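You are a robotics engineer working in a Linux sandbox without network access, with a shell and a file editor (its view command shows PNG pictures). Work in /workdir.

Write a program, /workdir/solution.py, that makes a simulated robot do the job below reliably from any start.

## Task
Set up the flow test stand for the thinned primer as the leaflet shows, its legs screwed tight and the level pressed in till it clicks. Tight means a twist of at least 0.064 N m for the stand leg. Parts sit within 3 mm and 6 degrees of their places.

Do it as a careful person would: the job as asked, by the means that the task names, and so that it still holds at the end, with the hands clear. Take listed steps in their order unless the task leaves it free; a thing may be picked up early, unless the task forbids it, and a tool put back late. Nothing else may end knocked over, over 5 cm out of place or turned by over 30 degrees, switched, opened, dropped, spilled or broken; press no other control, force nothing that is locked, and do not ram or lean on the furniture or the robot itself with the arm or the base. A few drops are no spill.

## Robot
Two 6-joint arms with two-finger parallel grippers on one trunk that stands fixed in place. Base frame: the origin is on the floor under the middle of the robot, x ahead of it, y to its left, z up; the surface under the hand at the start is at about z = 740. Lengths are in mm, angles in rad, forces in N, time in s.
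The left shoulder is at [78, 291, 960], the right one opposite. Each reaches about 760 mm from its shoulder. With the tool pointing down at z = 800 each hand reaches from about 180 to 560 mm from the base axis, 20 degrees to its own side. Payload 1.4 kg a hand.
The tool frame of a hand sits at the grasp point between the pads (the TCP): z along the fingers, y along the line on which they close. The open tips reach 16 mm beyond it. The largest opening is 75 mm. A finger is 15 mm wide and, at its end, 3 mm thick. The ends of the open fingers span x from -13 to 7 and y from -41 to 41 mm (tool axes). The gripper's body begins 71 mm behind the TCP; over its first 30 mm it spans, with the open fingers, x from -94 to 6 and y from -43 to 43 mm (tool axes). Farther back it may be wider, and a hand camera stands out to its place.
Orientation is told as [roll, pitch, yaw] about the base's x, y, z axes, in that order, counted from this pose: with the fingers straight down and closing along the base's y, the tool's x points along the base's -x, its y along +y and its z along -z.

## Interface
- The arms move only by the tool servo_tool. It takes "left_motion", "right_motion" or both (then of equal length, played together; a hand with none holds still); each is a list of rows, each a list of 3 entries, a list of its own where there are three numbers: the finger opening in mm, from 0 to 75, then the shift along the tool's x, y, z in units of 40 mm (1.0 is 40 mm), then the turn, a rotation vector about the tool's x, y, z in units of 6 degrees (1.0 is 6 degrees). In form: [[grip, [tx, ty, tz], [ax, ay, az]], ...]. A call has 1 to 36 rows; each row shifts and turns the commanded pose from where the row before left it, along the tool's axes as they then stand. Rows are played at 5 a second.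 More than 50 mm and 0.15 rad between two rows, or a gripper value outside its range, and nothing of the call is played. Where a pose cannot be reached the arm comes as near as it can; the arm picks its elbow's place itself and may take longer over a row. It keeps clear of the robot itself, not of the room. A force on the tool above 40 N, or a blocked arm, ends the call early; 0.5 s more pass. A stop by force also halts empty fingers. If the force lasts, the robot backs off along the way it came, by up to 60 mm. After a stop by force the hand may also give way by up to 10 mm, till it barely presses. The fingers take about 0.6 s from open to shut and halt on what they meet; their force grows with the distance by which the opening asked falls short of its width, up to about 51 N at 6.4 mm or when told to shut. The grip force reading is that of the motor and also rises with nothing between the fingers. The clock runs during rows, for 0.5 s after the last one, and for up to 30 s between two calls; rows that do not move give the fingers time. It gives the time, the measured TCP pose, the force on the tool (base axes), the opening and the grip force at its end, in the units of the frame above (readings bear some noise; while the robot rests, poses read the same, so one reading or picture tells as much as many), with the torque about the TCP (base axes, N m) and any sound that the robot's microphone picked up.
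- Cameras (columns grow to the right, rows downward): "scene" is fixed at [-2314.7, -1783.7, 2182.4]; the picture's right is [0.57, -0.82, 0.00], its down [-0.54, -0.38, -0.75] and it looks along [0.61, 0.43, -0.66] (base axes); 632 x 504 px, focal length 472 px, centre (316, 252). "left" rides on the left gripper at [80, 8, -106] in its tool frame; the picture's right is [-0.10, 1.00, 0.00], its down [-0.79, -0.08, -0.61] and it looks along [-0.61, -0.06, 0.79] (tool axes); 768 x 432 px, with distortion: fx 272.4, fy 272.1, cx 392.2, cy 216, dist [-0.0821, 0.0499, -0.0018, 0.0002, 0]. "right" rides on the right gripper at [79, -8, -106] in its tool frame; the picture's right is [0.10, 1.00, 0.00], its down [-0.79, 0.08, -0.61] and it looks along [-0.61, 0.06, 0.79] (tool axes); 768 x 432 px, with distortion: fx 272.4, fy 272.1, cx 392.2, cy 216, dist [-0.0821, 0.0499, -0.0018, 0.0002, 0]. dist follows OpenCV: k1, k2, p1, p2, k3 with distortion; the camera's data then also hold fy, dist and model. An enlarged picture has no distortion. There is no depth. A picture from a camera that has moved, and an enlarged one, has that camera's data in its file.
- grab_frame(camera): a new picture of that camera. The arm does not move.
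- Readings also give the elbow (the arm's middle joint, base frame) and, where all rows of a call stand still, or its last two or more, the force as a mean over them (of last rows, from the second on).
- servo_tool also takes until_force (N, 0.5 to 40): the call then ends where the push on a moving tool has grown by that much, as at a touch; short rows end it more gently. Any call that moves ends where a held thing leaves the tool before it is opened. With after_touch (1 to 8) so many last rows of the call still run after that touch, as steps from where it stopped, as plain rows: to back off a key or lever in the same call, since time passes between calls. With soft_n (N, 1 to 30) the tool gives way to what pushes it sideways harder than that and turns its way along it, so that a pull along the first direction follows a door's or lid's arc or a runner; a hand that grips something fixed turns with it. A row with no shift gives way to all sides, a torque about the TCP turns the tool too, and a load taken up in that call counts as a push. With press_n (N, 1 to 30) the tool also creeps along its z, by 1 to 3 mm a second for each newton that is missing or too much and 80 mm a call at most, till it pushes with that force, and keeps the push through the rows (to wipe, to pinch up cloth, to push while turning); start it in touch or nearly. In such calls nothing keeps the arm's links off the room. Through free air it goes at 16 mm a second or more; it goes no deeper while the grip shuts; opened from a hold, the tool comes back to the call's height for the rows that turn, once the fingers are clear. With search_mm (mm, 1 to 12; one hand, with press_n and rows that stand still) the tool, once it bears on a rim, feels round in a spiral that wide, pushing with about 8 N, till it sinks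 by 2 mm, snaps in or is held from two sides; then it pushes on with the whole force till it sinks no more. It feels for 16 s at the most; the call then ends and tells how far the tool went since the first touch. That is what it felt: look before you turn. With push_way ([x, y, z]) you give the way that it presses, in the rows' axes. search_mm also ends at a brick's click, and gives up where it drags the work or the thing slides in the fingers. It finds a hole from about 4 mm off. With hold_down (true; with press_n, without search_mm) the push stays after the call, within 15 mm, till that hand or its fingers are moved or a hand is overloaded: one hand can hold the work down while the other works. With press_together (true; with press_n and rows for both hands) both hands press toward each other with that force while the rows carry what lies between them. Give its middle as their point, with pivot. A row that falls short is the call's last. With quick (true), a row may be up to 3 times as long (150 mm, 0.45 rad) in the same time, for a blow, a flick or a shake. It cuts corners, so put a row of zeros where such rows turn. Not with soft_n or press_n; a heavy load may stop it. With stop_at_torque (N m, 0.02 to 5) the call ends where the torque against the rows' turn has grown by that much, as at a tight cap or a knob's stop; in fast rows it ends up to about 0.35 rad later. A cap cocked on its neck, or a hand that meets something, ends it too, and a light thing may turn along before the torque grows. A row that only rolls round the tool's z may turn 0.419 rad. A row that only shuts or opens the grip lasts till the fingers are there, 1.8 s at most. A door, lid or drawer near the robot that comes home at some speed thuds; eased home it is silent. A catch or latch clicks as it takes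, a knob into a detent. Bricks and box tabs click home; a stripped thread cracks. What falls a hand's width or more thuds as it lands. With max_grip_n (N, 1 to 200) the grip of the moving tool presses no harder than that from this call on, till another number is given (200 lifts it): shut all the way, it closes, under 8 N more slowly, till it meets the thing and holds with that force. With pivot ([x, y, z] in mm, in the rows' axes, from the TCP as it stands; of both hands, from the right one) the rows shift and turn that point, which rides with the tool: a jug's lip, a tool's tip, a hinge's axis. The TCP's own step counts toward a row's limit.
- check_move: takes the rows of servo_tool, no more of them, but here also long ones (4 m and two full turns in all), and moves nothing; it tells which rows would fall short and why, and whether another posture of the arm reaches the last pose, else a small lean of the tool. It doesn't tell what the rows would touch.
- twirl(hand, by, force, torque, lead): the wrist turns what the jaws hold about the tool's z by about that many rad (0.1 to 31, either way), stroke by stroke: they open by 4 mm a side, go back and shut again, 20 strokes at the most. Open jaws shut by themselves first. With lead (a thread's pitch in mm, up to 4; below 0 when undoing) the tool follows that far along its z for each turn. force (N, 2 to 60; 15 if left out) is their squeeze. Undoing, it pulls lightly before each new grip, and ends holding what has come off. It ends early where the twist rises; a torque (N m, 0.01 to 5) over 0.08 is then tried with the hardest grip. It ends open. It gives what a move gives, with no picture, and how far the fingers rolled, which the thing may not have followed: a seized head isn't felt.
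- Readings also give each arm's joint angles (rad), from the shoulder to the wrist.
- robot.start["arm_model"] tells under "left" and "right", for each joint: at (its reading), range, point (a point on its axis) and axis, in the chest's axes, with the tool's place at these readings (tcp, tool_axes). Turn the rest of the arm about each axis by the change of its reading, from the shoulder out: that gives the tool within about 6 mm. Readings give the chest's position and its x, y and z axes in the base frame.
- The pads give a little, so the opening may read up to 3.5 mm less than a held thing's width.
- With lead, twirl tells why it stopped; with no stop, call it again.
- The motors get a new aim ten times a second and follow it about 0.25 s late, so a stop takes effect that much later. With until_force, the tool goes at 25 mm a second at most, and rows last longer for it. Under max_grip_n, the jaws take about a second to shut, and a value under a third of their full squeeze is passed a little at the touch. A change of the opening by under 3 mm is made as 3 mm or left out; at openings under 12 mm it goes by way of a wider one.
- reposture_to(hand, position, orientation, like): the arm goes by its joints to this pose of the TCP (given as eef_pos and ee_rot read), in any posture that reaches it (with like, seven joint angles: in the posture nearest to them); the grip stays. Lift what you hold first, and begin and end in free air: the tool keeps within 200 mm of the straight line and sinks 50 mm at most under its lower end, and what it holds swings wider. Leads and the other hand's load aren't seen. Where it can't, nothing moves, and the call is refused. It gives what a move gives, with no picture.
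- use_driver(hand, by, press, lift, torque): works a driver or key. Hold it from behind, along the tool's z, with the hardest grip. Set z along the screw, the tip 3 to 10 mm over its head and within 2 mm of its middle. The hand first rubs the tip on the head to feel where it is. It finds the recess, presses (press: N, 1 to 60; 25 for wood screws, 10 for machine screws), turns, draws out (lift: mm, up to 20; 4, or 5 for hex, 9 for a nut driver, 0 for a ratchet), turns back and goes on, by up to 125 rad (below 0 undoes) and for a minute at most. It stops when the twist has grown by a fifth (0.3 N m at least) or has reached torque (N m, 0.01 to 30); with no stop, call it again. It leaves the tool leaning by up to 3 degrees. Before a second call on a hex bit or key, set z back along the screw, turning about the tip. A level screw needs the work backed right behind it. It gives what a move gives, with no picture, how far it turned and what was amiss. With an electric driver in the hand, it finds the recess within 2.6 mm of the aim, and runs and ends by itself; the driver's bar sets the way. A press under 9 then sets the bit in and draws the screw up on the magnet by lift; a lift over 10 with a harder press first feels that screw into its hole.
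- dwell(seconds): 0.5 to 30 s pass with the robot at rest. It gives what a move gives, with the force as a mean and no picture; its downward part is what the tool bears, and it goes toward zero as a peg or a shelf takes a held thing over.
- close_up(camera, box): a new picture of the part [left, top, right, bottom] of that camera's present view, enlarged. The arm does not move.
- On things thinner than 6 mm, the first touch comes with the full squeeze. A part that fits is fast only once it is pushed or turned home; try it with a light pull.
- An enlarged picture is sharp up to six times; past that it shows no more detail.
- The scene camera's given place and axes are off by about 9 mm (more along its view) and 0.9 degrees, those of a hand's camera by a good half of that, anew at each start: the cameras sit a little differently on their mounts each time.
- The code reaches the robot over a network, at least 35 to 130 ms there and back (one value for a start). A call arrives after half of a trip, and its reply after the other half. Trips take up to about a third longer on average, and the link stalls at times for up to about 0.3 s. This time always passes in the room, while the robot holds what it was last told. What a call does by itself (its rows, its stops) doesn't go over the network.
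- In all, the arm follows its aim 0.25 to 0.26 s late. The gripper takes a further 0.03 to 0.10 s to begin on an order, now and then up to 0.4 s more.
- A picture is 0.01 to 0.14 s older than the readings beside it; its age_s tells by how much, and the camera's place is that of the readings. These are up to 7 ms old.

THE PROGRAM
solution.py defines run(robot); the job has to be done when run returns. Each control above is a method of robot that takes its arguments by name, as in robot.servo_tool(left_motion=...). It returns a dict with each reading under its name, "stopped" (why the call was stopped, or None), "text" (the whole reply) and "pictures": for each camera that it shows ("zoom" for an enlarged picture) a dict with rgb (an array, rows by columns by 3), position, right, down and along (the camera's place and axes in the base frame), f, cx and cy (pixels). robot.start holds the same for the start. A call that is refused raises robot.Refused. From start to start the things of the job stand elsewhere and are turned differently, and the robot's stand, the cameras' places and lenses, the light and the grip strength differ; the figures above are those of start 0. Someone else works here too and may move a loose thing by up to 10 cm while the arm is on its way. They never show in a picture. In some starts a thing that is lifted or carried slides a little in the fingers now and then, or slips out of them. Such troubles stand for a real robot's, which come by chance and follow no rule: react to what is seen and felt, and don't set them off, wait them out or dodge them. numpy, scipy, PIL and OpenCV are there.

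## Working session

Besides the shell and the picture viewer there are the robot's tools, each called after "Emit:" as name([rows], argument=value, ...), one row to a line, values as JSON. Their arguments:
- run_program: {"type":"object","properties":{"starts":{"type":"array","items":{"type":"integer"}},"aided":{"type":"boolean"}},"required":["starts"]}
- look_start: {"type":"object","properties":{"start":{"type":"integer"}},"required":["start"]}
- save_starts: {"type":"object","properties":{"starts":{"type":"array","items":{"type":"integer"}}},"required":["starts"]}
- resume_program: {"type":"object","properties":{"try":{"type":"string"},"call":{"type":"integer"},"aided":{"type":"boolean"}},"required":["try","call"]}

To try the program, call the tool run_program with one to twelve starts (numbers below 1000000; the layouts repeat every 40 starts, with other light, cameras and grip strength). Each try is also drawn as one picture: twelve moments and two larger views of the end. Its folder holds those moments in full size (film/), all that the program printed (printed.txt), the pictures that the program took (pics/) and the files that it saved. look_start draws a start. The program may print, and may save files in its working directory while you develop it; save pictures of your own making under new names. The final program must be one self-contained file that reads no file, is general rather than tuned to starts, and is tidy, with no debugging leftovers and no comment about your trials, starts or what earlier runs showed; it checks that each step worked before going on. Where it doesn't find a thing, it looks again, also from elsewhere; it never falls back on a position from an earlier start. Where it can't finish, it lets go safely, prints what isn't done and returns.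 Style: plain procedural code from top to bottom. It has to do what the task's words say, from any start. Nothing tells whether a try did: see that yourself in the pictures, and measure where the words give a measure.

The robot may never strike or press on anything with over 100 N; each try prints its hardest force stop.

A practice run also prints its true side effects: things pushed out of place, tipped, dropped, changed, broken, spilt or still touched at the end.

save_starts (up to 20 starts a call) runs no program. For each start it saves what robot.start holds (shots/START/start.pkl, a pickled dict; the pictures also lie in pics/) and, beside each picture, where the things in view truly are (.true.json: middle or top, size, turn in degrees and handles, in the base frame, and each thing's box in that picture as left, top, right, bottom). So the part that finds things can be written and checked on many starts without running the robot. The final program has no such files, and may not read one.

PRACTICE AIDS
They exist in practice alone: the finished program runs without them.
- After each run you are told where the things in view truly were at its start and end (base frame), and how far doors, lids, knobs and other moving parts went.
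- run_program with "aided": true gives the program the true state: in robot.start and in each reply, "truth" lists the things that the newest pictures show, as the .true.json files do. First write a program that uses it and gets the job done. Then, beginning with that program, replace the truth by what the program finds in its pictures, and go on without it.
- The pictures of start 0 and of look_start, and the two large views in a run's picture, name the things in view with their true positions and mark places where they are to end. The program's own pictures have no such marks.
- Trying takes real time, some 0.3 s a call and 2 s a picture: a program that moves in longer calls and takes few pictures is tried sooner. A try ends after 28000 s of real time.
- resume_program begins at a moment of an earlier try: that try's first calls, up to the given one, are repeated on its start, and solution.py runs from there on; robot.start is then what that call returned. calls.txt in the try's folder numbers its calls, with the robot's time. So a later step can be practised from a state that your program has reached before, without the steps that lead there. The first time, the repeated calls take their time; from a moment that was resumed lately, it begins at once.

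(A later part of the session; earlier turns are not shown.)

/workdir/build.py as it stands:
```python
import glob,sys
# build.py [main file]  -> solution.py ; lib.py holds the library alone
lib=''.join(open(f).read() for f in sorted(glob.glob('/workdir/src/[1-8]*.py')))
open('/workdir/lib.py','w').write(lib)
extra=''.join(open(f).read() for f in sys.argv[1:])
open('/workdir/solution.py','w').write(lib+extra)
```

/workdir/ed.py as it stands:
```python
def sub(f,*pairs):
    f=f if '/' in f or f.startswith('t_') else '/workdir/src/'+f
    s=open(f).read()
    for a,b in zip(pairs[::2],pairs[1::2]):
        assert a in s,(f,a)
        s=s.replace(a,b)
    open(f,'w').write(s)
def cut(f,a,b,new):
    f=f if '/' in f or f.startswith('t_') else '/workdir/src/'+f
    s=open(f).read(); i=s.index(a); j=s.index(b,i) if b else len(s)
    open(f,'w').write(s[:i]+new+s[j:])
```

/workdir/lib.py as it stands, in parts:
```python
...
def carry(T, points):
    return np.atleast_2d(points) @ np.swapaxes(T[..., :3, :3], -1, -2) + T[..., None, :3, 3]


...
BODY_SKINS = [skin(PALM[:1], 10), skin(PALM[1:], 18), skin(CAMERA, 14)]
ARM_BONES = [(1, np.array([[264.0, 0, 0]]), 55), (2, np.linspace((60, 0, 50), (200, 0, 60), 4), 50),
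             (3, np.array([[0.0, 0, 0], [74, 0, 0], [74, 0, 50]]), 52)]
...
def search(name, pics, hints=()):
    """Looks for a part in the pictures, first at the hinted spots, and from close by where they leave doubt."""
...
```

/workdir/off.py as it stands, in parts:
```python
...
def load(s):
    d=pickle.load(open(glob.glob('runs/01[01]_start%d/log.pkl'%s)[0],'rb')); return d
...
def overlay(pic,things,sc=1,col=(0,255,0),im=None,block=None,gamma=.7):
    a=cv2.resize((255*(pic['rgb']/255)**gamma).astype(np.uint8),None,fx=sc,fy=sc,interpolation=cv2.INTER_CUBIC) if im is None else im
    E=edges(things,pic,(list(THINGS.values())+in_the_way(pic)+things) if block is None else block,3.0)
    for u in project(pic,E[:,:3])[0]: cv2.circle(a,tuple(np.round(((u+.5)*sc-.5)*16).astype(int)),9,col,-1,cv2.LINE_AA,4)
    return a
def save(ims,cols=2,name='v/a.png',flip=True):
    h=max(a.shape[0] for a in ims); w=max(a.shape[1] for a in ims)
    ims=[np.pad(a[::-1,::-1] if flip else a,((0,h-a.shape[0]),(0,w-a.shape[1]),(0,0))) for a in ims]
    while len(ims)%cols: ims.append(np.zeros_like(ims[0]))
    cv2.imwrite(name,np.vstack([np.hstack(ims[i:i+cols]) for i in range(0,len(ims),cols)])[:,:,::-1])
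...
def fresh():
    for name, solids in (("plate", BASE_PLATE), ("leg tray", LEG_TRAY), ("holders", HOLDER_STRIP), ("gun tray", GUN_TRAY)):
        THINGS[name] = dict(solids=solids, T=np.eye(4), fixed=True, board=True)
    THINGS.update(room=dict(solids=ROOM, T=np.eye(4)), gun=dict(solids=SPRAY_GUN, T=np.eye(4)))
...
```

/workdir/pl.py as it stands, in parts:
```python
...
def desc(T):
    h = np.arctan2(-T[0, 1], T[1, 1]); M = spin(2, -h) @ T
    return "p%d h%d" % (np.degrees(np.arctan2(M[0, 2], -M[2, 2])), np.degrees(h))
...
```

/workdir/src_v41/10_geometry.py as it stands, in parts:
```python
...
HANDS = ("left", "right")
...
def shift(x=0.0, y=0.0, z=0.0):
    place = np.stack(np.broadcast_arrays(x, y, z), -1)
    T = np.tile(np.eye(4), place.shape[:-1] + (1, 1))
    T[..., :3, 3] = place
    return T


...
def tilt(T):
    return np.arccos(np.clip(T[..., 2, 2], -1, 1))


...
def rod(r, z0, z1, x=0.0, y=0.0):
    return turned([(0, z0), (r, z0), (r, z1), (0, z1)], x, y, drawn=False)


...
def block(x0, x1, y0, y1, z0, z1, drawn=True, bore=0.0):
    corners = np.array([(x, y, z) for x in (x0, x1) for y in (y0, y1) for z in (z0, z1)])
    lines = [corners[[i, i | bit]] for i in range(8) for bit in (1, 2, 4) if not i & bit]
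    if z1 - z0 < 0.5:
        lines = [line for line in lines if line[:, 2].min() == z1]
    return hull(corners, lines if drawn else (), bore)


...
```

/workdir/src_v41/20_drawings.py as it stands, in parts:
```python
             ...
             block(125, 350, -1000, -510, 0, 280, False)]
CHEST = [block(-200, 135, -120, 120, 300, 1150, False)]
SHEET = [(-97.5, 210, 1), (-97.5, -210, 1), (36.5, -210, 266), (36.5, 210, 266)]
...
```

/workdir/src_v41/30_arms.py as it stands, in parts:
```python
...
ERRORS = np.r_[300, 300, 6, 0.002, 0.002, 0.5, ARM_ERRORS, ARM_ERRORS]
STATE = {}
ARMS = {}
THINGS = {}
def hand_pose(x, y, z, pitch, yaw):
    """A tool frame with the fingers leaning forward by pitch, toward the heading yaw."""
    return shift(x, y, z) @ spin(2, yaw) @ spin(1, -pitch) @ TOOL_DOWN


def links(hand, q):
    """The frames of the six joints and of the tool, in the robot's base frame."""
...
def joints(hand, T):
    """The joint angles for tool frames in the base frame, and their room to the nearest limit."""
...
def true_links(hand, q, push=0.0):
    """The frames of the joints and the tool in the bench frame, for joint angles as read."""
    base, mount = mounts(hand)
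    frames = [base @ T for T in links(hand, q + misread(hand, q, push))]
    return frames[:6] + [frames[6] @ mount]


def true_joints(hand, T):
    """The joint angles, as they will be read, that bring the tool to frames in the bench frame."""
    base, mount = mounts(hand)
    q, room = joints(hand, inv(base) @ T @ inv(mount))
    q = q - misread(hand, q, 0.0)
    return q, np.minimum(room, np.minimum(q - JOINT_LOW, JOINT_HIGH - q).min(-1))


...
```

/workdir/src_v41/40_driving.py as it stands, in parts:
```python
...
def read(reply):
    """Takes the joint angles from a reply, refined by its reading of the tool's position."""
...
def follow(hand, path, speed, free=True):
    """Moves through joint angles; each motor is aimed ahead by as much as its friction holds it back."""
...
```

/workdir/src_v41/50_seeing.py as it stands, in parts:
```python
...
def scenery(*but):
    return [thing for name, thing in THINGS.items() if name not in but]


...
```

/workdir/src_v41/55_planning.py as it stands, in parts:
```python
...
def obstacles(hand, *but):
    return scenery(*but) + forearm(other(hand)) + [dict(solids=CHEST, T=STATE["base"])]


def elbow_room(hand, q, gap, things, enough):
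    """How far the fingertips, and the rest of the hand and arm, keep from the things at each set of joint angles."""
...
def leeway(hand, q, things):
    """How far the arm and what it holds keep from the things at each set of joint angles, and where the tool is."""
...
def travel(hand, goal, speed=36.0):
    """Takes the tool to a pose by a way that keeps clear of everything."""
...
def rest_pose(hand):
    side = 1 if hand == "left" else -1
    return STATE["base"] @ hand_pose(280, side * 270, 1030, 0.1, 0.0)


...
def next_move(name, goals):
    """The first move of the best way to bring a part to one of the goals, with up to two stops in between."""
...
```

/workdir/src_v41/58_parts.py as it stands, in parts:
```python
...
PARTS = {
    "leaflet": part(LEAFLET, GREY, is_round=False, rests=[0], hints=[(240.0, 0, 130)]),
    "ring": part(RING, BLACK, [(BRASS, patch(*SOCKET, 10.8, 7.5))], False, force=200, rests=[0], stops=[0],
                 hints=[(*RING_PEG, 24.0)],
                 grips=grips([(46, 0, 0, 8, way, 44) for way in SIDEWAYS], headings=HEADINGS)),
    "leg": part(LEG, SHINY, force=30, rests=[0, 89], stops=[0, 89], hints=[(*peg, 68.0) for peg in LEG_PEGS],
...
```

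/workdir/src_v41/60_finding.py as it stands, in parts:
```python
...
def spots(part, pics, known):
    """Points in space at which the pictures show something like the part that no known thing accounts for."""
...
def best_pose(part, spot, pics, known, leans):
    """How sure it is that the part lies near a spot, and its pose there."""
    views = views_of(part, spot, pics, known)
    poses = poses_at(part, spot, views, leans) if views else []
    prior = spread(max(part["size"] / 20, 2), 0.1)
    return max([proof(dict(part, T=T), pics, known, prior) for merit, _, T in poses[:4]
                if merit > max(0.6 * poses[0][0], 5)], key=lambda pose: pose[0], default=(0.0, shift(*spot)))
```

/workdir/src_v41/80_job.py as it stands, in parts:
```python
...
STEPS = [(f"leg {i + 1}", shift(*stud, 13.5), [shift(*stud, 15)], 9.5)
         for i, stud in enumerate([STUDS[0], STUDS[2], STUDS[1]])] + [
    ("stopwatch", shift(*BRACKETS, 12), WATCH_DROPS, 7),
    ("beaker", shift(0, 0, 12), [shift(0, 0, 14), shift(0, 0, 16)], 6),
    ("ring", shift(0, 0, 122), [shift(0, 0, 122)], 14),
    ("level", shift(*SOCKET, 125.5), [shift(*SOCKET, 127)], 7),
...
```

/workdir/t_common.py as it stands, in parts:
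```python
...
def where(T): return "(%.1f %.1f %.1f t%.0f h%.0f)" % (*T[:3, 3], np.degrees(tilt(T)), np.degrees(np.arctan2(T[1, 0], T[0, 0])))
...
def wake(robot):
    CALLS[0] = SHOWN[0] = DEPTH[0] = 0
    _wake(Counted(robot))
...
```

View /workdir/runs/041_start1/film.png

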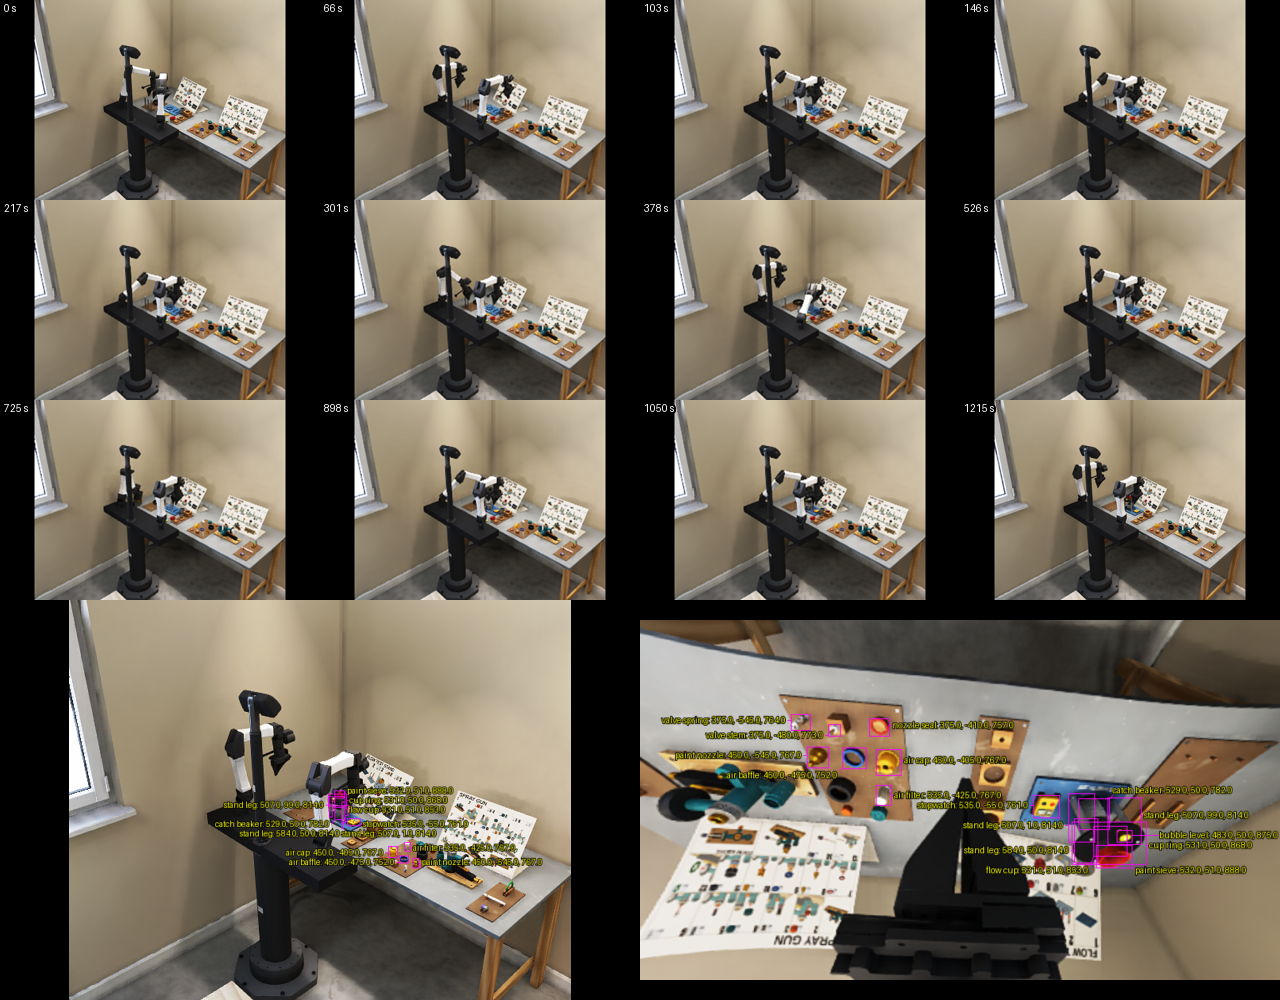

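```bash
cd /workdir; export W=175; ./lg 041_start1 | head -0; cut -c1-$W runs/041_start1/log.txt | grep -B7 -A3 "no free way"; echo; cut -c1-$W runs/041_start4/log.txt | grep -B4 -A14 "missed the cup"; echo;  cut -c1-$W runs/041_start8/log.txt | grep -B12 -A7 "missed the stopw"; echo; cut -c1-$W runs/041_start11/log.txt | grep -E "sieve" | head -30; cut -c1-$W runs/041_start11/log.txt | grep -B3 -A4 " tuck"
```

```text
== checkpoint leg 3 c298 t547
 twists [0.03 0.03 0.05 0.02 0.03 0.04 0.21 0.38] c354 t685
== checkpoint stopwatch c354 t685
  take stopwatch left 44 p50 h-24 grip at [-24. 0. 22.] final c355 t689
   inspect stopwatch [0.59 0.52] (-114.2 -64.8 0.2 t0 h-25) moved [ 0.9 -0.7 0.2 -0.1 -0.1 0. ] pic 14
  took F [-0.3 0.2 -0.4] M [ 0. -0.02 0. ] lean [ 2. -12. -16. 6. 0. 3.] gap 43.2 22N
   put (6.3 -106.4 18.6 t9 h0) p44 h0 c368 t715
   TROUBLE in travel the left arm finds no free way c368 t715 
free_hands c368 t715
 lay_down left c370 t720
   put (-130.0 370.0 0.0 t0 h30) p49 h30 c370 t720

== checkpoint cup c688 t1191
  take cup left 58 p40 h-44 grip at [-4. 4. 71.] final c689 t1196
   inspect cup [0.74 0.74] (-77.4 -125.6 0.1 t0 h-0) moved [ 0.1 -0.2 0.1 -0.1 -0.1 -0. ] pic 45
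   grip 30 F [ 2.2 -1. 0.1] M [ 0.01 -0.01 -0.02] lean [ -2. -12. -3. 5. -1. 0.] gap 0.0 46N c705 t1221
  TROUBLE in take the fingers missed the cup c705 t1221 
free_hands c705 t1221
 back_out left [ 1. -5. 43. -2. 5. -4.] [30.]
find_all c708 t1227
 gone: cup
 search cup (-194.6 -101.5 21.6 t82 h-15) 5s
placed: ['stopwatch', 'ring', 'leg 1', 'leg 2', 'leg 3', 'beaker', 'level']
== checkpoint found c730 t1258
  take cup right 58 p-12 h-9 grip at [-8. -2. 66.] final c732 t1270
   inspect cup [0.59 0.57] (-194.2 -101.2 21.9 t82 h-12) moved [0.4 0.3 0.1 0. 0. 0. ] pic 48
   grip 30 F [ 1. -0.1 -0.3] M [-0.02 -0.03 -0.02] lean [-4. -8. 3. -1. -7. -6.] gap 57.1 28N c744 t1287
  took F [ 1. -0.3 -1.3] M [ 0. -0.03 0.02] lean [ -4. -21. 5. -0. 11. -2.] gap 57.1 29N
   put (0.0 0.0 80.5 t0 h0) p70 h14 c746 t1291
   held cup 0.66 moved [ 0.4 -0.4 -0.5 0.1 0.2 -0.3] (-3.6 -3.8 151.3 t2 h0) pic 49
   held cup 0.65 moved [ 0. 0. -0. -0. 0. 0.] (-0.7 -0.4 136.6 t1 h-0) pic 50

   inspect stopwatch [0.6 0.55] (-131.4 -62.9 0.0 t0 h-94) moved [ 0. -0.4 0. -0. 0. -0.2] pic 14
  took F [ 0.1 0.3 -1.5] M [-0.08 -0.05 0.02] lean [ -2. -14. -13. 12. 3. -2.] gap 43.4 21N
   put (3.9 -106.4 18.6 t9 h-0) p35 h0 c327 t634
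   held stopwatch 0.52 moved [-0.8 0.3 -0. 0.4 -1. 0.8] (4.0 -107.8 53.6 t9 h-1) pic 15
   held stopwatch 0.53 moved [ 0.2 0. -0.6 -0.3 0.5 -0.2] (2.1 -105.4 30.4 t8 h0) pic 16
   tuck [ 0.8 -0.1 2.3 -0.1 -0.1 0. ] F [0.7 1.1 0.6] M [ 0.01 0.02 -0.06] lean [ -7. 8. 13. -10. 7. -14.] gap 43.4 21N
   sink -1.20 in 2 [ 0.8 0.8 -1.2 0.1 -0.4 0.2] F [-1.7 2.9 0.4] M [-0.02 0.03 -0.04] lean [ -7. 16. 0. 4. -6. -13.] gap 43.4 22N
  inspect stopwatch [0.55 0.61] (1.8 -105.6 14.3 t1 h-0) moved [-3.3 -0.5 2.3 -0.1 0.8 -0.1] pic 17
== checkpoint stopwatch c354 t669
  fetch stopwatch c355 t674
   take stopwatch right 60 p29 h89 grip at [ -0. -14. 20.] VIA c355 t674
    inspect stopwatch [0.59 0.48] (3.6 -103.1 11.2 t0 h-0) moved [ 1.8 2.5 -3.1 0.2 -0.8 -0.1] pic 18
   TROUBLE in take the fingers missed the stopwatch c367 t713 
free_hands c367 t713
 back_out right [-11. 10. 44. 3. -5. -2.] [29.32]
find_all c370 t719
placed: ['leg 1', 'leg 2', 'leg 3']
== checkpoint found c392 t754
== checkpoint beaker c392 t754
  take beaker left 2 p29 h-30 grip at [-17. -19. 65.] final c394 t760

 search sieve (-182.5 47.3 0.3 t0 h-0) 2s
== checkpoint sieve c592 t1021
  take sieve left 58 p20 h-45 grip at [-2. 2. 34.] final c593 t1025
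   inspect sieve [0.65 0.64] (-182.8 46.7 0.1 t0 h-0) moved [-0.2 -0.5 0.1 -0. -0. 0. ] pic 47
  TROUBLE in take the fingers missed the sieve c610 t1050 
  take sieve left 58 p20 h-45 grip at [-2. 2. 34.] final c637 t1092
   inspect sieve [0.66 0.65] (-182.8 46.7 0.1 t0 h-0) moved [-0.2 -0.3 0.1 -0. -0.1 0. ] pic 50
  TROUBLE in take the fingers missed the sieve c653 t1116 
  take sieve left 58 p20 h-45 grip at [-2. 2. 34.] final c680 t1155
   inspect sieve [0.66 0.64] (-182.8 46.7 0.1 t0 h-0) moved [-0.2 -0.3 0.1 -0. -0. -0. ] pic 53
  TROUBLE in take the fingers missed the sieve c697 t1181 
  take sieve left 58 p20 h-45 grip at [-2. 2. 34.] final c724 t1221
   inspect sieve [0.65 0.63] (-182.8 46.7 0.2 t0 h-0) moved [-0.2 -0.4 0.2 -0. -0. -0. ] pic 56
  TROUBLE in take the fingers missed the sieve c741 t1248 
  take sieve left 58 p39 h-90 grip at [ 0. 6. 33.] final c768 t1288
   inspect sieve [0.78 0.78] (-183.0 46.7 0.1 t0 h-0) moved [-0.4 -0.5 0.1 -0.1 0. 0. ] pic 59
   held sieve 0.61 moved [ 1.1 0.2 -0.6 0.1 -0.1 -0.1] (-0.6 3.3 173.1 t0 h60) pic 60
   held sieve 0.64 moved [ 0.1 -0. -0.1 0. 0. -0. ] (1.0 0.7 154.0 t0 h60) pic 61
  inspect sieve [0.78 0.68] (0.8 -0.7 134.2 t0 h0) moved [ 0.8 -0.7 0.2 -0. -0.1 0. ] pic 62
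== checkpoint sieve c803 t1335
   put (3.9 -103.8 18.6 t9 h0) p7 h-89 c349 t659
   held stopwatch 0.50 moved [-0.8 -0.4 0.3 -0.5 0.7 -0.3] (4.6 -102.8 50.2 t9 h1) pic 21
   held stopwatch 0.56 moved [ 0.1 -0. 0. 0.2 -0.7 -0.1] (3.7 -105.0 28.1 t9 h0) pic 22
   tuck [ 2.6 -2.7 1. -0.7 -1.1 -0. ] F [-0.1 0.3 0.8] M [ 0.03 -0.02 -0.03] lean [-1. 7. 15. 11. 3. -2.] gap 59.5 23N
   sink 0.72 in 2 [ 2.7 -2. 0.7 -0.8 -1.2 0. ] F [ 0.8 -0.8 3.4] M [ 0.02 -0.1 0.03] lean [-1. 16. 16. 29. -4. -3.] gap 59.5 23N
  inspect stopwatch [0.56 0.59] (8.8 -106.5 15.5 t8 h1) moved [ 3.7 -1.4 3.5 -0.5 -8. 0.8] pic 23
== checkpoint stopwatch c367 t692
  take stopwatch left 44 p7 h0 grip at [17. 0. 22.] final c368 t697
--
   put (3.9 -103.8 18.6 t9 h0) p4 h0 c382 t723
   held stopwatch 0.62 moved [ 1.8 0.2 -3.2 -0.1 0.3 -0.1] (1.6 -105.1 56.4 t9 h1) pic 25
   held stopwatch 0.64 moved [-0.6 -0.2 0.8 -0.1 -0.5 -0.2] (4.9 -103.9 27.2 t9 h1) pic 26
   tuck [ 0.2 -1.4 2.4 -1. -0.2 0.1] F [ 1.7 -1.8 2.8] M [-0.02 0.13 -0.03] lean [-1. 8. 19. -5. 4. 4.] gap 43.5 21N
   sink 0.01 in 4 [ 0.8 -0.7 0. -1.1 -0.4 0.1] F [-0.3 0. 3.2] M [ 0.07 0.03 -0.02] lean [-3. 27. 6. 15. 27. 3.] gap 43.5 20N
  inspect stopwatch [0.46 0.64] (4.0 -104.5 12.7 t1 h-0) moved [-1.1 0.6 0.7 -0.6 1. -0.2] pic 27
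== checkpoint stopwatch c405 t750
== checkpoint beaker c405 t750
```

```bash
cd /workdir; python3 - <<'E'
import pickle,glob,numpy as np
np.set_printoptions(precision=1,suppress=True,linewidth=200)
for s in (1,2,3,4,8,10,11):
    f=sorted(glob.glob(f'runs/041_start{s}/cp_*.pkl'),key=lambda f:int(f.split('cp_')[1][:-4]))[-1]
    st=pickle.load(open(f,'rb'))[0]; e=st['errors']; sd=np.sqrt(np.diag(st['doubt']))
    print(s,len(st['sightings']),'play L',e[18:24]*1e3,'R',e[45:51]*1e3,'sdL',sd[18:24]*1e3, 'sag',e[12:18]*1e3)
E
```

```text
1 70 play L [-2.9 -0.2 -0.7  0.1 -1.5 -1. ] R [-2.9 -0.6 -0.4 -0.7 -1.7 -0.5] sdL [0.2 0.2 0.3 0.4 0.4 0.6] sag [ 0.  10.4 -0.8 13.6  6.9 -0. ]
2 65 play L [-3.  -0.3 -0.2 -0.2 -2.5 -0.9] R [-3.2 -0.5 -0.4 -0.3 -0.2 -0.6] sdL [0.2 0.2 0.3 0.4 0.6 0.8] sag [0.  9.3 7.6 5.6 7.  0. ]
3 82 play L [-3.1 -1.1 -0.4 -0.6 -0.9 -0.9] R [-3.  -0.8 -0.9 -1.  -3.8 -1.4] sdL [0.2 0.1 0.2 0.3 0.4 0.4] sag [ 0.  11.1 -1.4 17.3  8.5 -0. ]
4 81 play L [-3.7 -0.7 -0.5 -0.1  0.1 -0.8] R [-2.8 -0.2 -0.3  0.2 -2.2 -0.5] sdL [0.2 0.2 0.2 0.4 0.5 0.7] sag [ 0.   9.4 -1.2 10.6  3.3  0. ]
8 78 play L [-3.1 -1.  -0.2 -0.4 -1.7 -0.4] R [-3.3 -1.3 -0.7 -0.1 -2.  -1. ] sdL [0.2 0.2 0.2 0.3 0.4 0.5] sag [ 0.  11.  -2.3 16.3  6.2  0. ]
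10 57 play L [-3.7 -1.2 -0.2 -0.2 -2.6 -0.6] R [-3.2 -0.9 -0.2 -0.1 -1.7 -0.7] sdL [0.2 0.2 0.3 0.4 0.5 0.6] sag [ 0.  10.8 -2.9 18.   1.2  0. ]
11 110 play L [-3.1 -0.7 -0.3 -0.4 -1.7 -0.6] R [-3.  -0.5 -0.3 -0.1 -2.1 -0.5] sdL [0.2 0.2 0.2 0.3 0.3 0.4] sag [ 0.   9.1 -3.5 17.4 11.6 -0. ]
```

```bash
cd /workdir; export W=175; for s in 1 2 3 4 8 10 11; do echo "# $s"; cut -c1-$W runs/041_start$s/log.txt | grep -A3 -E "take sieve" | grep -E "take sieve|grip [0-9]" | sed 's/F \[.*gap/gap/'; done; cat off.py | head -40; cut -c1-$W runs/041_start8/log.txt | grep -B4 -A8 "left the tool"
```

```text
# 1
  take sieve right 58 p29 h62 grip at [-5. 3. 33.] final c659 t1128
   grip 15 gap 55.4 15N c671 t1146
# 2
  take sieve right 58 p50 h30 grip at [-6. -3. 32.] final c739 t1232
   grip 15 gap 55.6 15N c751 t1251
# 3
  take sieve left 58 p29 h-89 grip at [ 5. -0. 33.] final c689 t1200
   grip 15 gap 57.0 14N c701 t1221
# 4
  take sieve left 58 p50 h-29 grip at [ 7. -0. 32.] final c813 t1364
   grip 15 gap 57.1 9N c825 t1383
# 8
  take sieve right 58 p49 h0 grip at [ 6. 4. 32.] final c583 t1018
   grip 15 gap 55.9 14N c591 t1032
  take sieve right 58 p49 h0 grip at [ 6. 4. 32.] final c617 t1073
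   grip 15 gap 55.7 15N c625 t1087
# 10
  take sieve right 58 p40 h-14 grip at [ 3. 5. 33.] final c532 t927
   grip 15 gap 57.6 11N c540 t940
# 11
  take sieve left 58 p20 h-45 grip at [-2. 2. 34.] final c593 t1025
   grip 15 gap 0.0 18N c610 t1050
  take sieve left 58 p20 h-45 grip at [-2. 2. 34.] final c637 t1092
   grip 15 gap 0.0 0N c653 t1116
  take sieve left 58 p20 h-45 grip at [-2. 2. 34.] final c680 t1155
   grip 15 gap 0.0 5N c697 t1181
  take sieve left 58 p20 h-45 grip at [-2. 2. 34.] final c724 t1221
   grip 15 gap 0.0 0N c741 t1248
  take sieve left 58 p39 h-90 grip at [ 0. 6. 33.] final c768 t1288
   grip 15 gap 55.5 14N c781 t1309
import sys,pickle,time,glob,json,os
import lib; from lib import *
np.set_printoptions(precision=2,suppress=True,linewidth=220)
def load(s):
    d=pickle.load(open(glob.glob('runs/01[01]_start%d/log.pkl'%s)[0],'rb')); return d
class R: pass
def begin(d):
    R.start=d['start']; wake(R)
def at(l):
    read(l['reply'])
    for h in HANDS: ARMS[h]['aim']=l['aims'][h]
    return develop(l['hand'],l['shot'])
def overlay(pic,things,sc=1,col=(0,255,0),im=None,block=None,gamma=.7):
    a=cv2.resize((255*(pic['rgb']/255)**gamma).astype(np.uint8),None,fx=sc,fy=sc,interpolation=cv2.INTER_CUBIC) if im is None else im
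    E=edges(things,pic,(list(THINGS.values())+in_the_way(pic)+things) if block is None else block,3.0)
    for u in project(pic,E[:,:3])[0]: cv2.circle(a,tuple(np.round(((u+.5)*sc-.5)*16).astype(int)),9,col,-1,cv2.LINE_AA,4)
    return a
def save(ims,cols=2,name='v/a.png',flip=True):
    h=max(a.shape[0] for a in ims); w=max(a.shape[1] for a in ims)
    ims=[np.pad(a[::-1,::-1] if flip else a,((0,h-a.shape[0]),(0,w-a.shape[1]),(0,0))) for a in ims]
    while len(ims)%cols: ims.append(np.zeros_like(ims[0]))
    cv2.imwrite(name,np.vstack([np.hstack(ims[i:i+cols]) for i in range(0,len(ims),cols)])[:,:,::-1])
STARTS=list(range(20))+[44,48,54,57]
def survey(s,verbose=True):
    d=load(s); begin(d); L=d['log']; t=time.time(); out=[]
    for l in L[:2]:
        p=at(l); l0=ARMS[l['hand']]['lens'].copy(); out.append(find_lens(l['hand'],[p]))
    pics=[at(l) for l in L[2:4]]; ok=find_bench(pics); b0=inv(STATE['base'])[:3,3]; pics=[]
    for i,l in enumerate(L[2:]):
        p=at(l); out.append(locate([p],*((5,40) if i<2 else (3,8)))); pics.append(p)
    if verbose: print(s,ok,np.array(out),b0,inv(STATE['base'])[:3,3],np.degrees(step_between(np.eye(4),STATE['base'])[3:]),'faint %.2f'%pics[0]['faint'],'%.1fs'%(time.time()-t))
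    return pics
def fresh():
    for name, solids in (("plate", BASE_PLATE), ("leg tray", LEG_TRAY), ("holders", HOLDER_STRIP), ("gun tray", GUN_TRAY)):
        THINGS[name] = dict(solids=solids, T=np.eye(4), fixed=True, board=True)
    THINGS.update(room=dict(solids=ROOM, T=np.eye(4)), gun=dict(solids=SPRAY_GUN, T=np.eye(4)))
def restore(s):
    pics,st,ar,th=pickle.load(open('/tmp/sv%d.pkl'%s,'rb')); STATE.clear(); STATE.update(st); ARMS.update(ar); THINGS.clear(); THINGS.update(th); fresh(); return pics
def truth(s):
    out={}; legs=set()
== checkpoint sieve c582 t1014
  take sieve right 58 p49 h0 grip at [ 6. 4. 32.] final c583 t1018
   inspect sieve [0.73 0.73] (-56.7 -349.9 0.1 t0 h150) moved [-0.4 0.2 0.1 0. -0. -0. ] pic 40
   grip 15 F [-1. 0.6 1. ] M [-0.04 -0.03 0.01] lean [-5. 13. 7. -7. 6. -7.] gap 55.9 14N c591 t1032
  TROUBLE in take the right arm was stopped: stopped in row 5 (right hand): the held thing left the tool; the commanded pose is now the measured one c593 t1036 
free_hands c593 t1036
find_all c593 t1036
placed: ['stopwatch', 'ring', 'leg 1', 'leg 2', 'leg 3', 'beaker', 'cup', 'level']
== checkpoint found c615 t1066
  take sieve right 58 p49 h0 grip at [ 6. 4. 32.] final c617 t1073
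   inspect sieve [0.72 0.73] (-54.6 -348.9 0.1 t0 h150) moved [-0.2 0.3 0.1 -0. -0. 0. ] pic 43
   grip 15 F [ 0.6 -0.2 1.1] M [-0.04 0. -0.03] lean [-1. 11. 7. -1. 2. -4.] gap 55.7 15N c625 t1087
  took F [ 1.2 0.5 -0.5] M [0. 0.01 0.04] lean [ -2. -12. -12. 13. 2. 3.] gap 55.7 15N
```

```bash
cd /workdir; cat > t_chk.py <<'E'

def run(robot):
    wake(robot)
    rng = np.random.default_rng(3)
    hand = "left"
    follow(hand, [joints(hand, hand_pose(300, 200, 950, 0.1, 0))[0]], 30)
    follow("right", [joints("right", hand_pose(280, -270, 1030, 0.1, 0))[0]], 30)
    out = []
    command = links(hand, ARMS[hand]["aim"])[6]
    while len(out) < 400:
        T = hand_pose(rng.uniform(170, 330), rng.uniform(-100, 480), rng.choice([760, 790, 830, 900]), rng.uniform(-0.5, 1.0), rng.uniform(-2, 2))
        q, room = joints(hand, T)
        if room < 0.05: continue
        rows, last = [], command
        for P in links(hand, np.linspace(ARMS[hand]["aim"], q, 5)[1:])[6]:
            step = inv(last) @ P; last = P
            rows.append([75, (step[:3, 3] / 40).tolist(), (Rotation.from_matrix(step[:3, :3]).as_rotvec(degrees=True) / 6).tolist()])
        try: text = robot.check_move(left_motion=rows)["text"]
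        except robot.Refused as e: text = "REFUSED %s" % e
        out.append((T, q, text))
    pickle.dump(out, open("chk.pkl", "wb"))
E
python3 build.py t_common.py t_chk.py
```

```text
(no output)
```

Emit:
run_program(starts=[11])

```text
start 11: the program ran to its end; ended at 23 s after 402 calls; force stops 0; side effects: none; picture: runs/042_start11/film.png
truly, at the start (base frame, mm): catch beaker middle [288.0, -51.0, 770.0], turned 84.0 degrees; cup ring middle [440.0, 290.0, 763.0], turned -90.0 degrees; flow cup middle [283.0, -219.0, 773.0], turned 117.0 degrees; paint sieve middle [247.0, 147.0, 754.0], turned -165.0 degrees; stopwatch middle [298.0, 39.0, 749.0], turned 86.0 degrees; stand leg middle [280.0, 340.0, 808.0], turned -90.0 degrees; stand leg middle [280.0, 290.0, 808.0], turned -90.0 degrees; stand leg middle [280.0, 240.0, 808.0], turned -90.0 degrees; bubble level middle [223.0, -29.0, 750.0], turned -147.0 degrees; air cap middle [350.0, -355.0, 767.0], turned -90.0 degrees; nozzle seal middle [275.0, -360.0, 757.0], turned -90.0 degrees; valve stem middle [275.0, -430.0, 773.0], turned -90.0 degrees; air filter middle [435.0, -375.0, 767.0], turned -90.0 degrees; air baffle middle [350.0, -425.0, 752.0], turned -90.0 degrees; valve spring middle [275.0, -495.0, 764.0], turned -90.0 degrees; paint nozzle middle [350.0, -495.0, 767.0], turned -90.0 degrees
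truly, at the end (base frame, mm): catch beaker middle [288.0, -51.0, 770.0], turned 84.0 degrees; cup ring middle [440.0, 290.0, 763.0], turned -90.0 degrees; flow cup middle [283.0, -219.0, 773.0], turned 117.0 degrees; paint sieve middle [247.0, 147.0, 754.0], turned -165.0 degrees; stopwatch middle [298.0, 39.0, 749.0], turned 86.0 degrees; stand leg middle [280.0, 340.0, 808.0], turned -90.0 degrees; stand leg middle [280.0, 290.0, 808.0], turned -90.0 degrees; stand leg middle [280.0, 240.0, 808.0], turned -90.0 degrees; bubble level middle [223.0, -29.0, 750.0], turned -147.0 degrees; air cap middle [350.0, -355.0, 767.0], turned -90.0 degrees; nozzle seal middle [275.0, -360.0, 757.0], turned -90.0 degrees; valve stem middle [275.0, -430.0, 773.0], turned -90.0 degrees; air filter middle [435.0, -375.0, 767.0], turned -90.0 degrees; air baffle middle [350.0, -425.0, 752.0], turned -90.0 degrees; valve spring middle [275.0, -495.0, 764.0], turned -90.0 degrees; paint nozzle middle [350.0, -495.0, 767.0], turned -90.0 degrees
```

```bash
cd /workdir; python3 - <<'E'
import pickle,re,collections,numpy as np
from lib import *
np.set_printoptions(precision=2,suppress=True,linewidth=200)
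out=pickle.load(open('runs/042_start11/chk.pkl','rb'))
c=collections.Counter(re.sub(r'[-\d.]+','#',t)[:260] for T,q,t in out)
for k,v in c.most_common(12): print(v,repr(k))
E
```

```text
291 'every row is in reach'
55 "left hand would fall short: row # (row #: the arm would meet the robot's body; short by # mm and # rad; no clear posture reaches the last pose from here; it does with the tool turned by [#, #, #] rad about the base axes)"
34 "left hand would fall short: row # (row #: the arm would meet the robot's body; short by # mm and # rad; no clear posture reaches the last pose from here)"
10 "left hand would fall short: row #, # (row #: the arm would meet the robot's body; short by # mm and # rad; no clear posture reaches the last pose from here)"
6 "left hand would fall short: row #, # (row #: the arm would meet the robot's body; short by # mm and # rad; no clear posture reaches the last pose from here; it does with the tool turned by [#, #, #] rad about the base axes)"
2 "left hand would fall short: row #, # (row #: the arm would meet the robot's body; short by # mm and # rad; another posture of the arm reaches the last pose)"
1 "left hand would fall short: row # (row #: the arm would meet the robot's body; short by # mm and # rad; another posture of the arm reaches the last pose)"
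1 "left hand would fall short: row #, #, # (row #: the arm would meet the robot's body; short by # mm and # rad; no clear posture reaches the last pose from here)"
```

```bash
cd /workdir; cat > chk.py <<'E'
import pickle,re,numpy as np
from lib import *
from scipy.optimize import differential_evolution
np.set_printoptions(precision=2,suppress=True,linewidth=200)
out=pickle.load(open('runs/042_start11/chk.pkl','rb'))
T=np.array([o[0] for o in out]); q=np.array([o[1] for o in out]); bad=np.array(['short' in o[2] for o in out])
short=np.array([float(re.search(r'short by ([\d.]+)',o[2]).group(1)) if 'short' in o[2] else 0 for o in out])
F=links('left',q)
sets={'palm':[carry(T,p) for p in BODY_SKINS[:2]],'cam':[carry(T,BODY_SKINS[2])]}
pts=np.concatenate(sets['palm']+sets['cam'],1)
bones=np.concatenate([carry(F[l],p) for l,p,r in ARM_BONES[1:]],1)
def boxd(P,x1,yh,z0,z1):
    d=np.stack([P[...,0]-x1,np.abs(P[...,1])-yh,np.maximum(z0-P[...,2],P[...,2]-z1)],-1)
    return (norm(np.maximum(d,0),axis=-1)+np.minimum(d.max(-1),0)).min(1)
old=np.minimum(boxd(pts,135,120,300,1150),boxd(bones,135,120,300,1150)-52)
print('old: bad & clear',(bad&(old>4)).sum(),'good & blocked',(~bad&(old<4)).sum())
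def cl(p): return np.minimum(boxd(pts[:,::2],*p[:4]),boxd(bones,*p[:4])-p[4])
def loss(p):
    c=cl(p); return np.minimum(np.logaddexp(0,np.where(bad,c,-c)/3),4).sum()
r=differential_evolution(loss,[(80,200),(100,500),(750,950),(900,1100),(0,70)],maxiter=25,popsize=8,seed=1)
print(r.x,r.fun); c=cl(r.x)
print('bad & clear',np.sort(c[bad&(c>0)]),'good & blocked',np.sort(c[~bad&(c<0)]))
for i in np.flatnonzero(bad&(c>8)): print(T[i,:3,3].round(),q[i],short[i],c[i].round(),carry(T[i],(90,0,-122)).round())
E
python3 chk.py
```

```text
old: bad & clear 58 good & blocked 41
[169.4  415.76 884.27 900.    57.73] 141.61524082942407
bad & clear [ 0.01  0.3   0.61  0.89  0.96  1.35  1.47  1.76  2.19  2.45  2.99  3.47  4.81  4.83  7.02  7.48  9.88 10.04 10.22 16.1  16.21 18.31 21.14 23.6  33.36 44.46 58.25 59.96] good & blocked [-28.01 -16.41 -11.21  -9.94  -9.12  -7.7   -7.31  -6.55  -6.43  -6.24  -6.18  -5.65  -5.17  -4.8   -4.29  -4.24  -3.99  -3.57  -3.46  -3.14  -3.14  -3.1   -3.    -2.72  -2.25  -1.19  -0.69  -0.42
  -0.07]
[218. 330. 790.] [ 0.52  0.15  2.59  0.53 -0.12 -0.8 ] 7.0 10.0 [[201. 265. 926.]]
[279. 114. 760.] [-0.85  0.42  2.31  0.39  0.5  -1.52] 31.0 24.0 [[171.  27. 823.]]
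[190. 179. 900.] [-0.94 -0.84  2.72  0.67  0.31 -0.42] 4.0 16.0 [[ 57. 239. 941.]]
[204. 403. 900.] [ 0.62 -0.4   2.45  0.85  0.   -0.01] 16.0 58.0 [[110. 335. 997.]]
[175. 273. 900.] [-1.03 -0.34  2.56  1.17  0.32  0.89] 14.0 18.0 [[ 188.  306. 1048.]]
[190. 298. 900.] [-0.35 -0.58  2.55  1.17 -0.01  1.54] 7.0 60.0 [[ 219.  384. 1021.]]
[303. 291. 790.] [-0.17 -0.04  2.85 -0.23  0.3  -0.43] 25.0 21.0 [[167. 241. 835.]]
[274.  93. 790.] [-0.93  0.28  2.36  0.31  0.52 -1.2 ] 25.0 10.0 [[140.  48. 847.]]
[186.  46. 790.] [-1.08  0.77  1.67  1.05 -0.03 -0.08] 30.0 10.0 [[163.  81. 936.]]
[191. 337. 900.] [ 0.21 -1.17  2.77  0.89  0.08 -0.11] 35.0 16.0 [[ 54. 288. 941.]]
[188. 419. 900.] [ 0.81 -0.66  2.6   0.75 -0.13  0.26] 62.0 44.0 [[ 71. 352. 969.]]
[183. 277. 900.] [ 0.21 -0.49  2.52  1.28 -0.52  1.9 ] 9.0 33.0 [[194. 417. 957.]]
```

```bash
cd /workdir; python3 - <<'E'
import cv2
a=cv2.imread('start0/pics/000_scene.png'); print(a.shape)
cv2.imwrite('v/a.png',cv2.resize(a[60:400,150:420],None,fx=3,fy=3,interpolation=cv2.INTER_CUBIC))
E
cat >> chk.py <<'E'
E
python3 - <<'E'
exec(open('/workdir/chk.py').read().split("def cl(p)")[0])
P=pts[:,::2]
wr=np.concatenate([carry(F[3],ARM_BONES[2][1])],1); fo=carry(F[2],ARM_BONES[1][1])
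def cyl(P,r,z1): return np.maximum(norm(P[...,:2]-(60,300),axis=-1)-r,np.maximum(P[...,2]-z1,880-P[...,2])).min(1)
def cl(p):
    return np.min([boxd(P,*p[:4]),boxd(wr,*p[:4])-p[4],boxd(fo,*p[:4])-p[5],cyl(P,p[6],p[7]),cyl(wr,p[6],p[7])-p[4],boxd(P,p[8],p[9],300,900)],0)
def loss(p):
    c=cl(p); return np.minimum(np.logaddexp(0,np.where(bad,c,-c)/3),4).sum()
r=differential_evolution(loss,[(120,200),(300,500),(780,900),(880,960),(10,70),(10,70),(30,90),(950,1100),(40,150),(40,200)],maxiter=45,popsize=8,seed=1,polish=False)
print(r.x,r.fun); c=cl(r.x)
print('bad & clear',np.sort(c[bad&(c>0)]).round(),'good & blocked',np.sort(c[~bad&(c<0)]).round())
E
```

```text
(504, 632, 3)
old: bad & clear 58 good & blocked 41
[175.14 426.1  855.24 880.12  20.78  58.06  83.21 979.35 129.65 125.11] 96.0250754664701
bad & clear [ 0.  0.  1.  1.  1.  2.  2.  3.  4.  5.  6.  6.  8.  9. 20.] good & blocked [-22. -19. -11. -11.  -9.  -9.  -8.  -8.  -7.  -7.  -6.  -6.  -6.  -5.  -5.  -5.  -5.  -3.  -3.  -3.  -3.  -3.  -2.  -2.  -2.  -2.  -2.  -1.  -0.]
```

View /workdir/v/a.png

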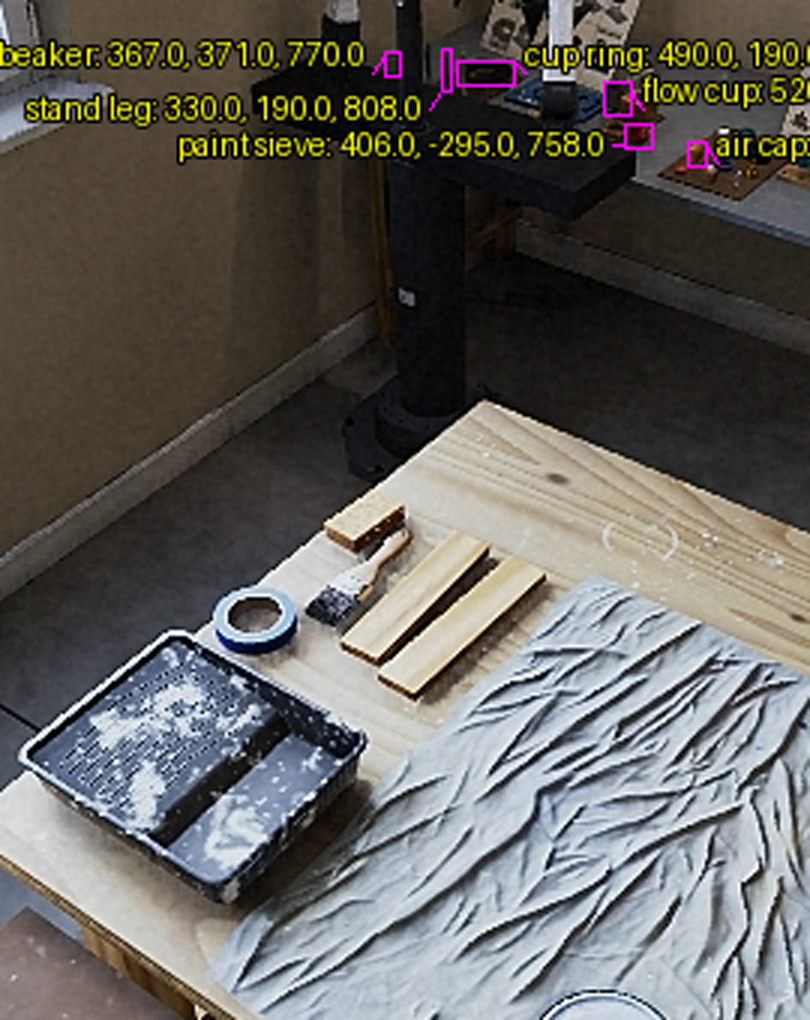

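```bash
cd /workdir; python3 - <<'E'
from ed import *
sub('src/20_drawings.py','CHEST = [block(-200, 135, -120, 120, 300, 1150, False)]','''CHEST = [block(-200, 168, -420, 420, 835, 880, False), block(-200, 115, -110, 110, 300, 835, False),
         rod(70, 880, 970, 60, 300), rod(70, 880, 970, 60, -300), rod(60, 880, 1500)]''')
E
python3 build.py; python3 - <<'E'
exec(open('/workdir/chk.py').read().split("def boxd")[0])
STATE.update(errors=np.zeros(len(ERRORS)),base=np.eye(4))
tips,body=elbow_room('left',q,60,[dict(solids=CHEST,T=np.eye(4))],(30,30)); c=np.minimum(tips,body)
print('bad & clear',np.sort(c[bad&(c>3)]).round(),short[bad&(c>3)][np.argsort(c[bad&(c>3)])],'good & blocked',np.sort(c[~bad&(c<3)]).round())
E
```

```text
bad & clear [4.] [16.] good & blocked [-23. -21. -19. -18. -18. -17. -15. -15. -13. -11. -10. -10.  -8.  -7.  -7.  -6.  -6.  -5.  -5.  -4.  -4.  -4.  -4.  -4.  -3.  -3.  -3.  -3.  -3.  -2.  -0.  -0.  -0.   0.   1.   1.   1.   1.   1.
   1.   2.   2.   2.   2.   2.   2.   3.   3.   3.   3.]
```

```bash
cd /workdir; cat >> off.py <<'E'
def load_cp(path):
    st,ar,th=pickle.load(open('runs/'+path,'rb')); STATE.clear(); STATE.update(shunned=[],fast=set()); STATE.update(st); ARMS.update(ar); THINGS.clear(); THINGS.update(th)
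    for n,t in THINGS.items():
        if n.split()[0] in PARTS and 'skin' in t: t.update(PARTS[n.split()[0]])
def set_q(h,T):
    ARMS[h]['q']=true_joints(h,T)[0]; ARMS[h]['aim']=ARMS[h]['q'].copy(); ARMS[h]['miss']=(np.zeros(6),np.zeros(6))
E
python3 - <<'E'
from pl import *
load_cp('041_start1/cp_354.pkl')
for h in HANDS: set_q(h,rest_pose(h))
n,place,goals,lead=STEPS[3]
p=next_move(n,goals); h=p['hand']; print(h,desc(THINGS[n]['T']@p['grip']),desc(p['goal']@p['grip']))
set_q(h,shift(0,0,54)@THINGS[n]['T']@p['grip']); ARMS[h].update(holds=(n,inv(p['grip'])),gap=43.2)
things=obstacles(h,n)
for up in (0,10,20,32,45,60,80,110,140,180):
    T=shift(0,0,up)@p['goal']@p['grip']; q,room=true_joints(h,T[None])
    print(up,room,elbow_room(h,q,43,things,(30,30)),leeway(h,q,things)[0],[ (k,leeway(h,q,[t])[0].round()) for k,t in THINGS.items() if k!=n and leeway(h,q,[t])[0]<25])
lib.follow=lambda h,path,speed,free=True: print('follow',len(path),speed,[true_links(h,q)[6][:3,3].round() for q in path])
print(leeway(h,ARMS[h]['q'][None],things))
lib.travel(h,shift(0,0,32)@p['goal']@p['grip'])
E
```

```text
left p50 h-24 p45 h0
0 [0.53] (array([3.85]), array([13.2])) [-0.3] [('plate', array([-0.])), ('room', array([14.])), ('leg 2', array([13.])), ('cup', array([9.]))]
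10 [0.52] (array([12.29]), array([13.62])) [4.11] [('plate', array([4.])), ('room', array([24.])), ('leg 2', array([14.])), ('cup', array([9.]))]
20 [0.5] (array([13.57]), array([14.57])) [5.21] [('plate', array([14.])), ('leg 2', array([14.])), ('cup', array([5.]))]
32 [0.48] (array([14.91]), array([16.4])) [4.85] [('leg 2', array([16.])), ('cup', array([5.]))]
45 [0.46] (array([18.31]), array([18.88])) [6.12] [('leg 2', array([18.])), ('cup', array([6.]))]
60 [0.42] (array([20.54]), array([24.26])) [12.12] [('leg 2', array([20.])), ('cup', array([12.]))]
80 [0.36] (array([23.45]), array([30.])) [23.35] [('leg 2', array([23.]))]
110 [0.24] (array([30.]), array([30.])) [30.] []
140 [0.1] (array([30.]), array([30.])) [30.] []
180 [-0.13] (array([30.]), array([30.])) [30.] []
(array([30.]), array([[-136.9 ,  -54.05,   75.6 ]]))
follow 2 36.0 [array([ -16., -109.,  124.]), array([ -16., -109.,   74.])]
```

```bash
cd /workdir; cat >> off.py <<'E'
def load_survey(path):
    pics,Ts,lens=pickle.load(open('runs/'+path,'rb'))
    THINGS.clear(); fresh(); STATE.setdefault('whim',0)
    for n,(T,fixed,placed) in Ts.items():
        if n.split()[0] in PARTS and n!='leg tray': THINGS[n]=dict(PARTS[n.split()[0]],T=T,fixed=fixed,placed=placed)
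    for h in HANDS: ARMS[h]=dict(lens=lens[h])
    for pic in pics: pic['tones']=cv2.GaussianBlur(np.sqrt(pic["rgb"].astype(np.float32) + 4), (0, 0), 0.8)
    return pics
E
ls runs/041_start*/survey*| head -50 | tr '\n' ' '; python3 - <<'E'
from off import *
import glob
f=sorted(glob.glob('runs/041_start0/survey_*'),key=lambda f:int(f.split('_')[-1][:-4]))[0]
pics=load_survey(f[5:]); del THINGS['leg 1']
part=PARTS['leg']; known=scenery('room')
for s in islice(spots(part,pics,known),14):
    sure,T=best_pose(part,s,pics,known,part['rests']); print(s,'%.1f'%sure,T[:3,3],np.degrees(tilt(T)).round())
s=np.array([37,16,70.]); sure,T=best_pose(part,s,pics,known,part['rests']); print('true',sure,T[:3,3])
save([overlay(p,[dict(part,T=T)],gamma=.6) for p in pics[:4]])
E
```

```text
runs/041_start0/survey_1028.pkl runs/041_start0/survey_1086.pkl runs/041_start0/survey_1145.pkl runs/041_start0/survey_1204.pkl runs/041_start0/survey_1262.pkl runs/041_start0/survey_129.pkl runs/041_start0/survey_1323.pkl runs/041_start0/survey_1382.pkl runs/041_start0/survey_1440.pkl runs/041_start0/survey_1501.pkl runs/041_start0/survey_1558.pkl runs/041_start0/survey_1617.pkl runs/041_start0/survey_1676.pkl runs/041_start0/survey_1737.pkl runs/041_start0/survey_1795.pkl runs/041_start0/survey_188.pkl runs/041_start0/survey_249.pkl runs/041_start0/survey_310.pkl runs/041_start0/survey_369.pkl runs/041_start0/survey_429.pkl runs/041_start0/survey_488.pkl runs/041_start0/survey_547.pkl runs/041_start0/survey_607.pkl runs/041_start0/survey_668.pkl runs/041_start0/survey_68.pkl runs/041_start0/survey_729.pkl runs/041_start0/survey_789.pkl runs/041_start0/survey_850.pkl runs/041_start0/survey_906.pkl runs/041_start0/survey_967.pkl runs/041_start1/survey_409.pkl runs/041_start11/survey_635.pkl runs/041_start11/survey_678.pkl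 runs/041_start11/survey_722.pkl runs/041_start11/survey_766.pkl runs/041_start3/survey_126.pkl runs/041_start4/survey_730.pkl runs/041_start8/survey_392.pkl runs/041_start8/survey_615.pkl [  14. -168.   12.] 0.1 [  31.81 -133.14    7.39] 88.0
[134. 156.  12.] 2.0 [154.66 203.32  14.99] 93.0
[122.  60.  12.] 1.0 [121.43   5.98   8.64] 89.0
[122. 108.  12.] 3.4 [130.92  25.65  12.89] 90.0
[158. 204.  12.] 4.3 [168.65 156.7   11.62] 88.0
[122.  12.  12.] 1.5 [123.93 -25.12  12.46] 92.0
[86. 84. 48.] 0.8 [127.53 115.33  21.85] 97.0
[86. 36. 48.] 0.6 [112.53 -38.87  13.23] 93.0
[-58. -12.  12.] 2.2 [-49.53  81.18   3.88] 88.0
[ 26. 108.  12.] 0.4 [-44.91 117.72   4.64] 90.0
[158. 252.  12.] 1.2 [142.43 194.07   3.63] 91.0
[-82. -72.  12.] 0.3 [-166.96  -43.82    7.22] 88.0
[122. -36.  12.] 0.7 [108.23 -82.15  11.02] 92.0
[50. 60. 12.] 21.7 [36.83 15.59 11.63] 0.0
true 21.559572 [36.86 15.55 11.56]
```

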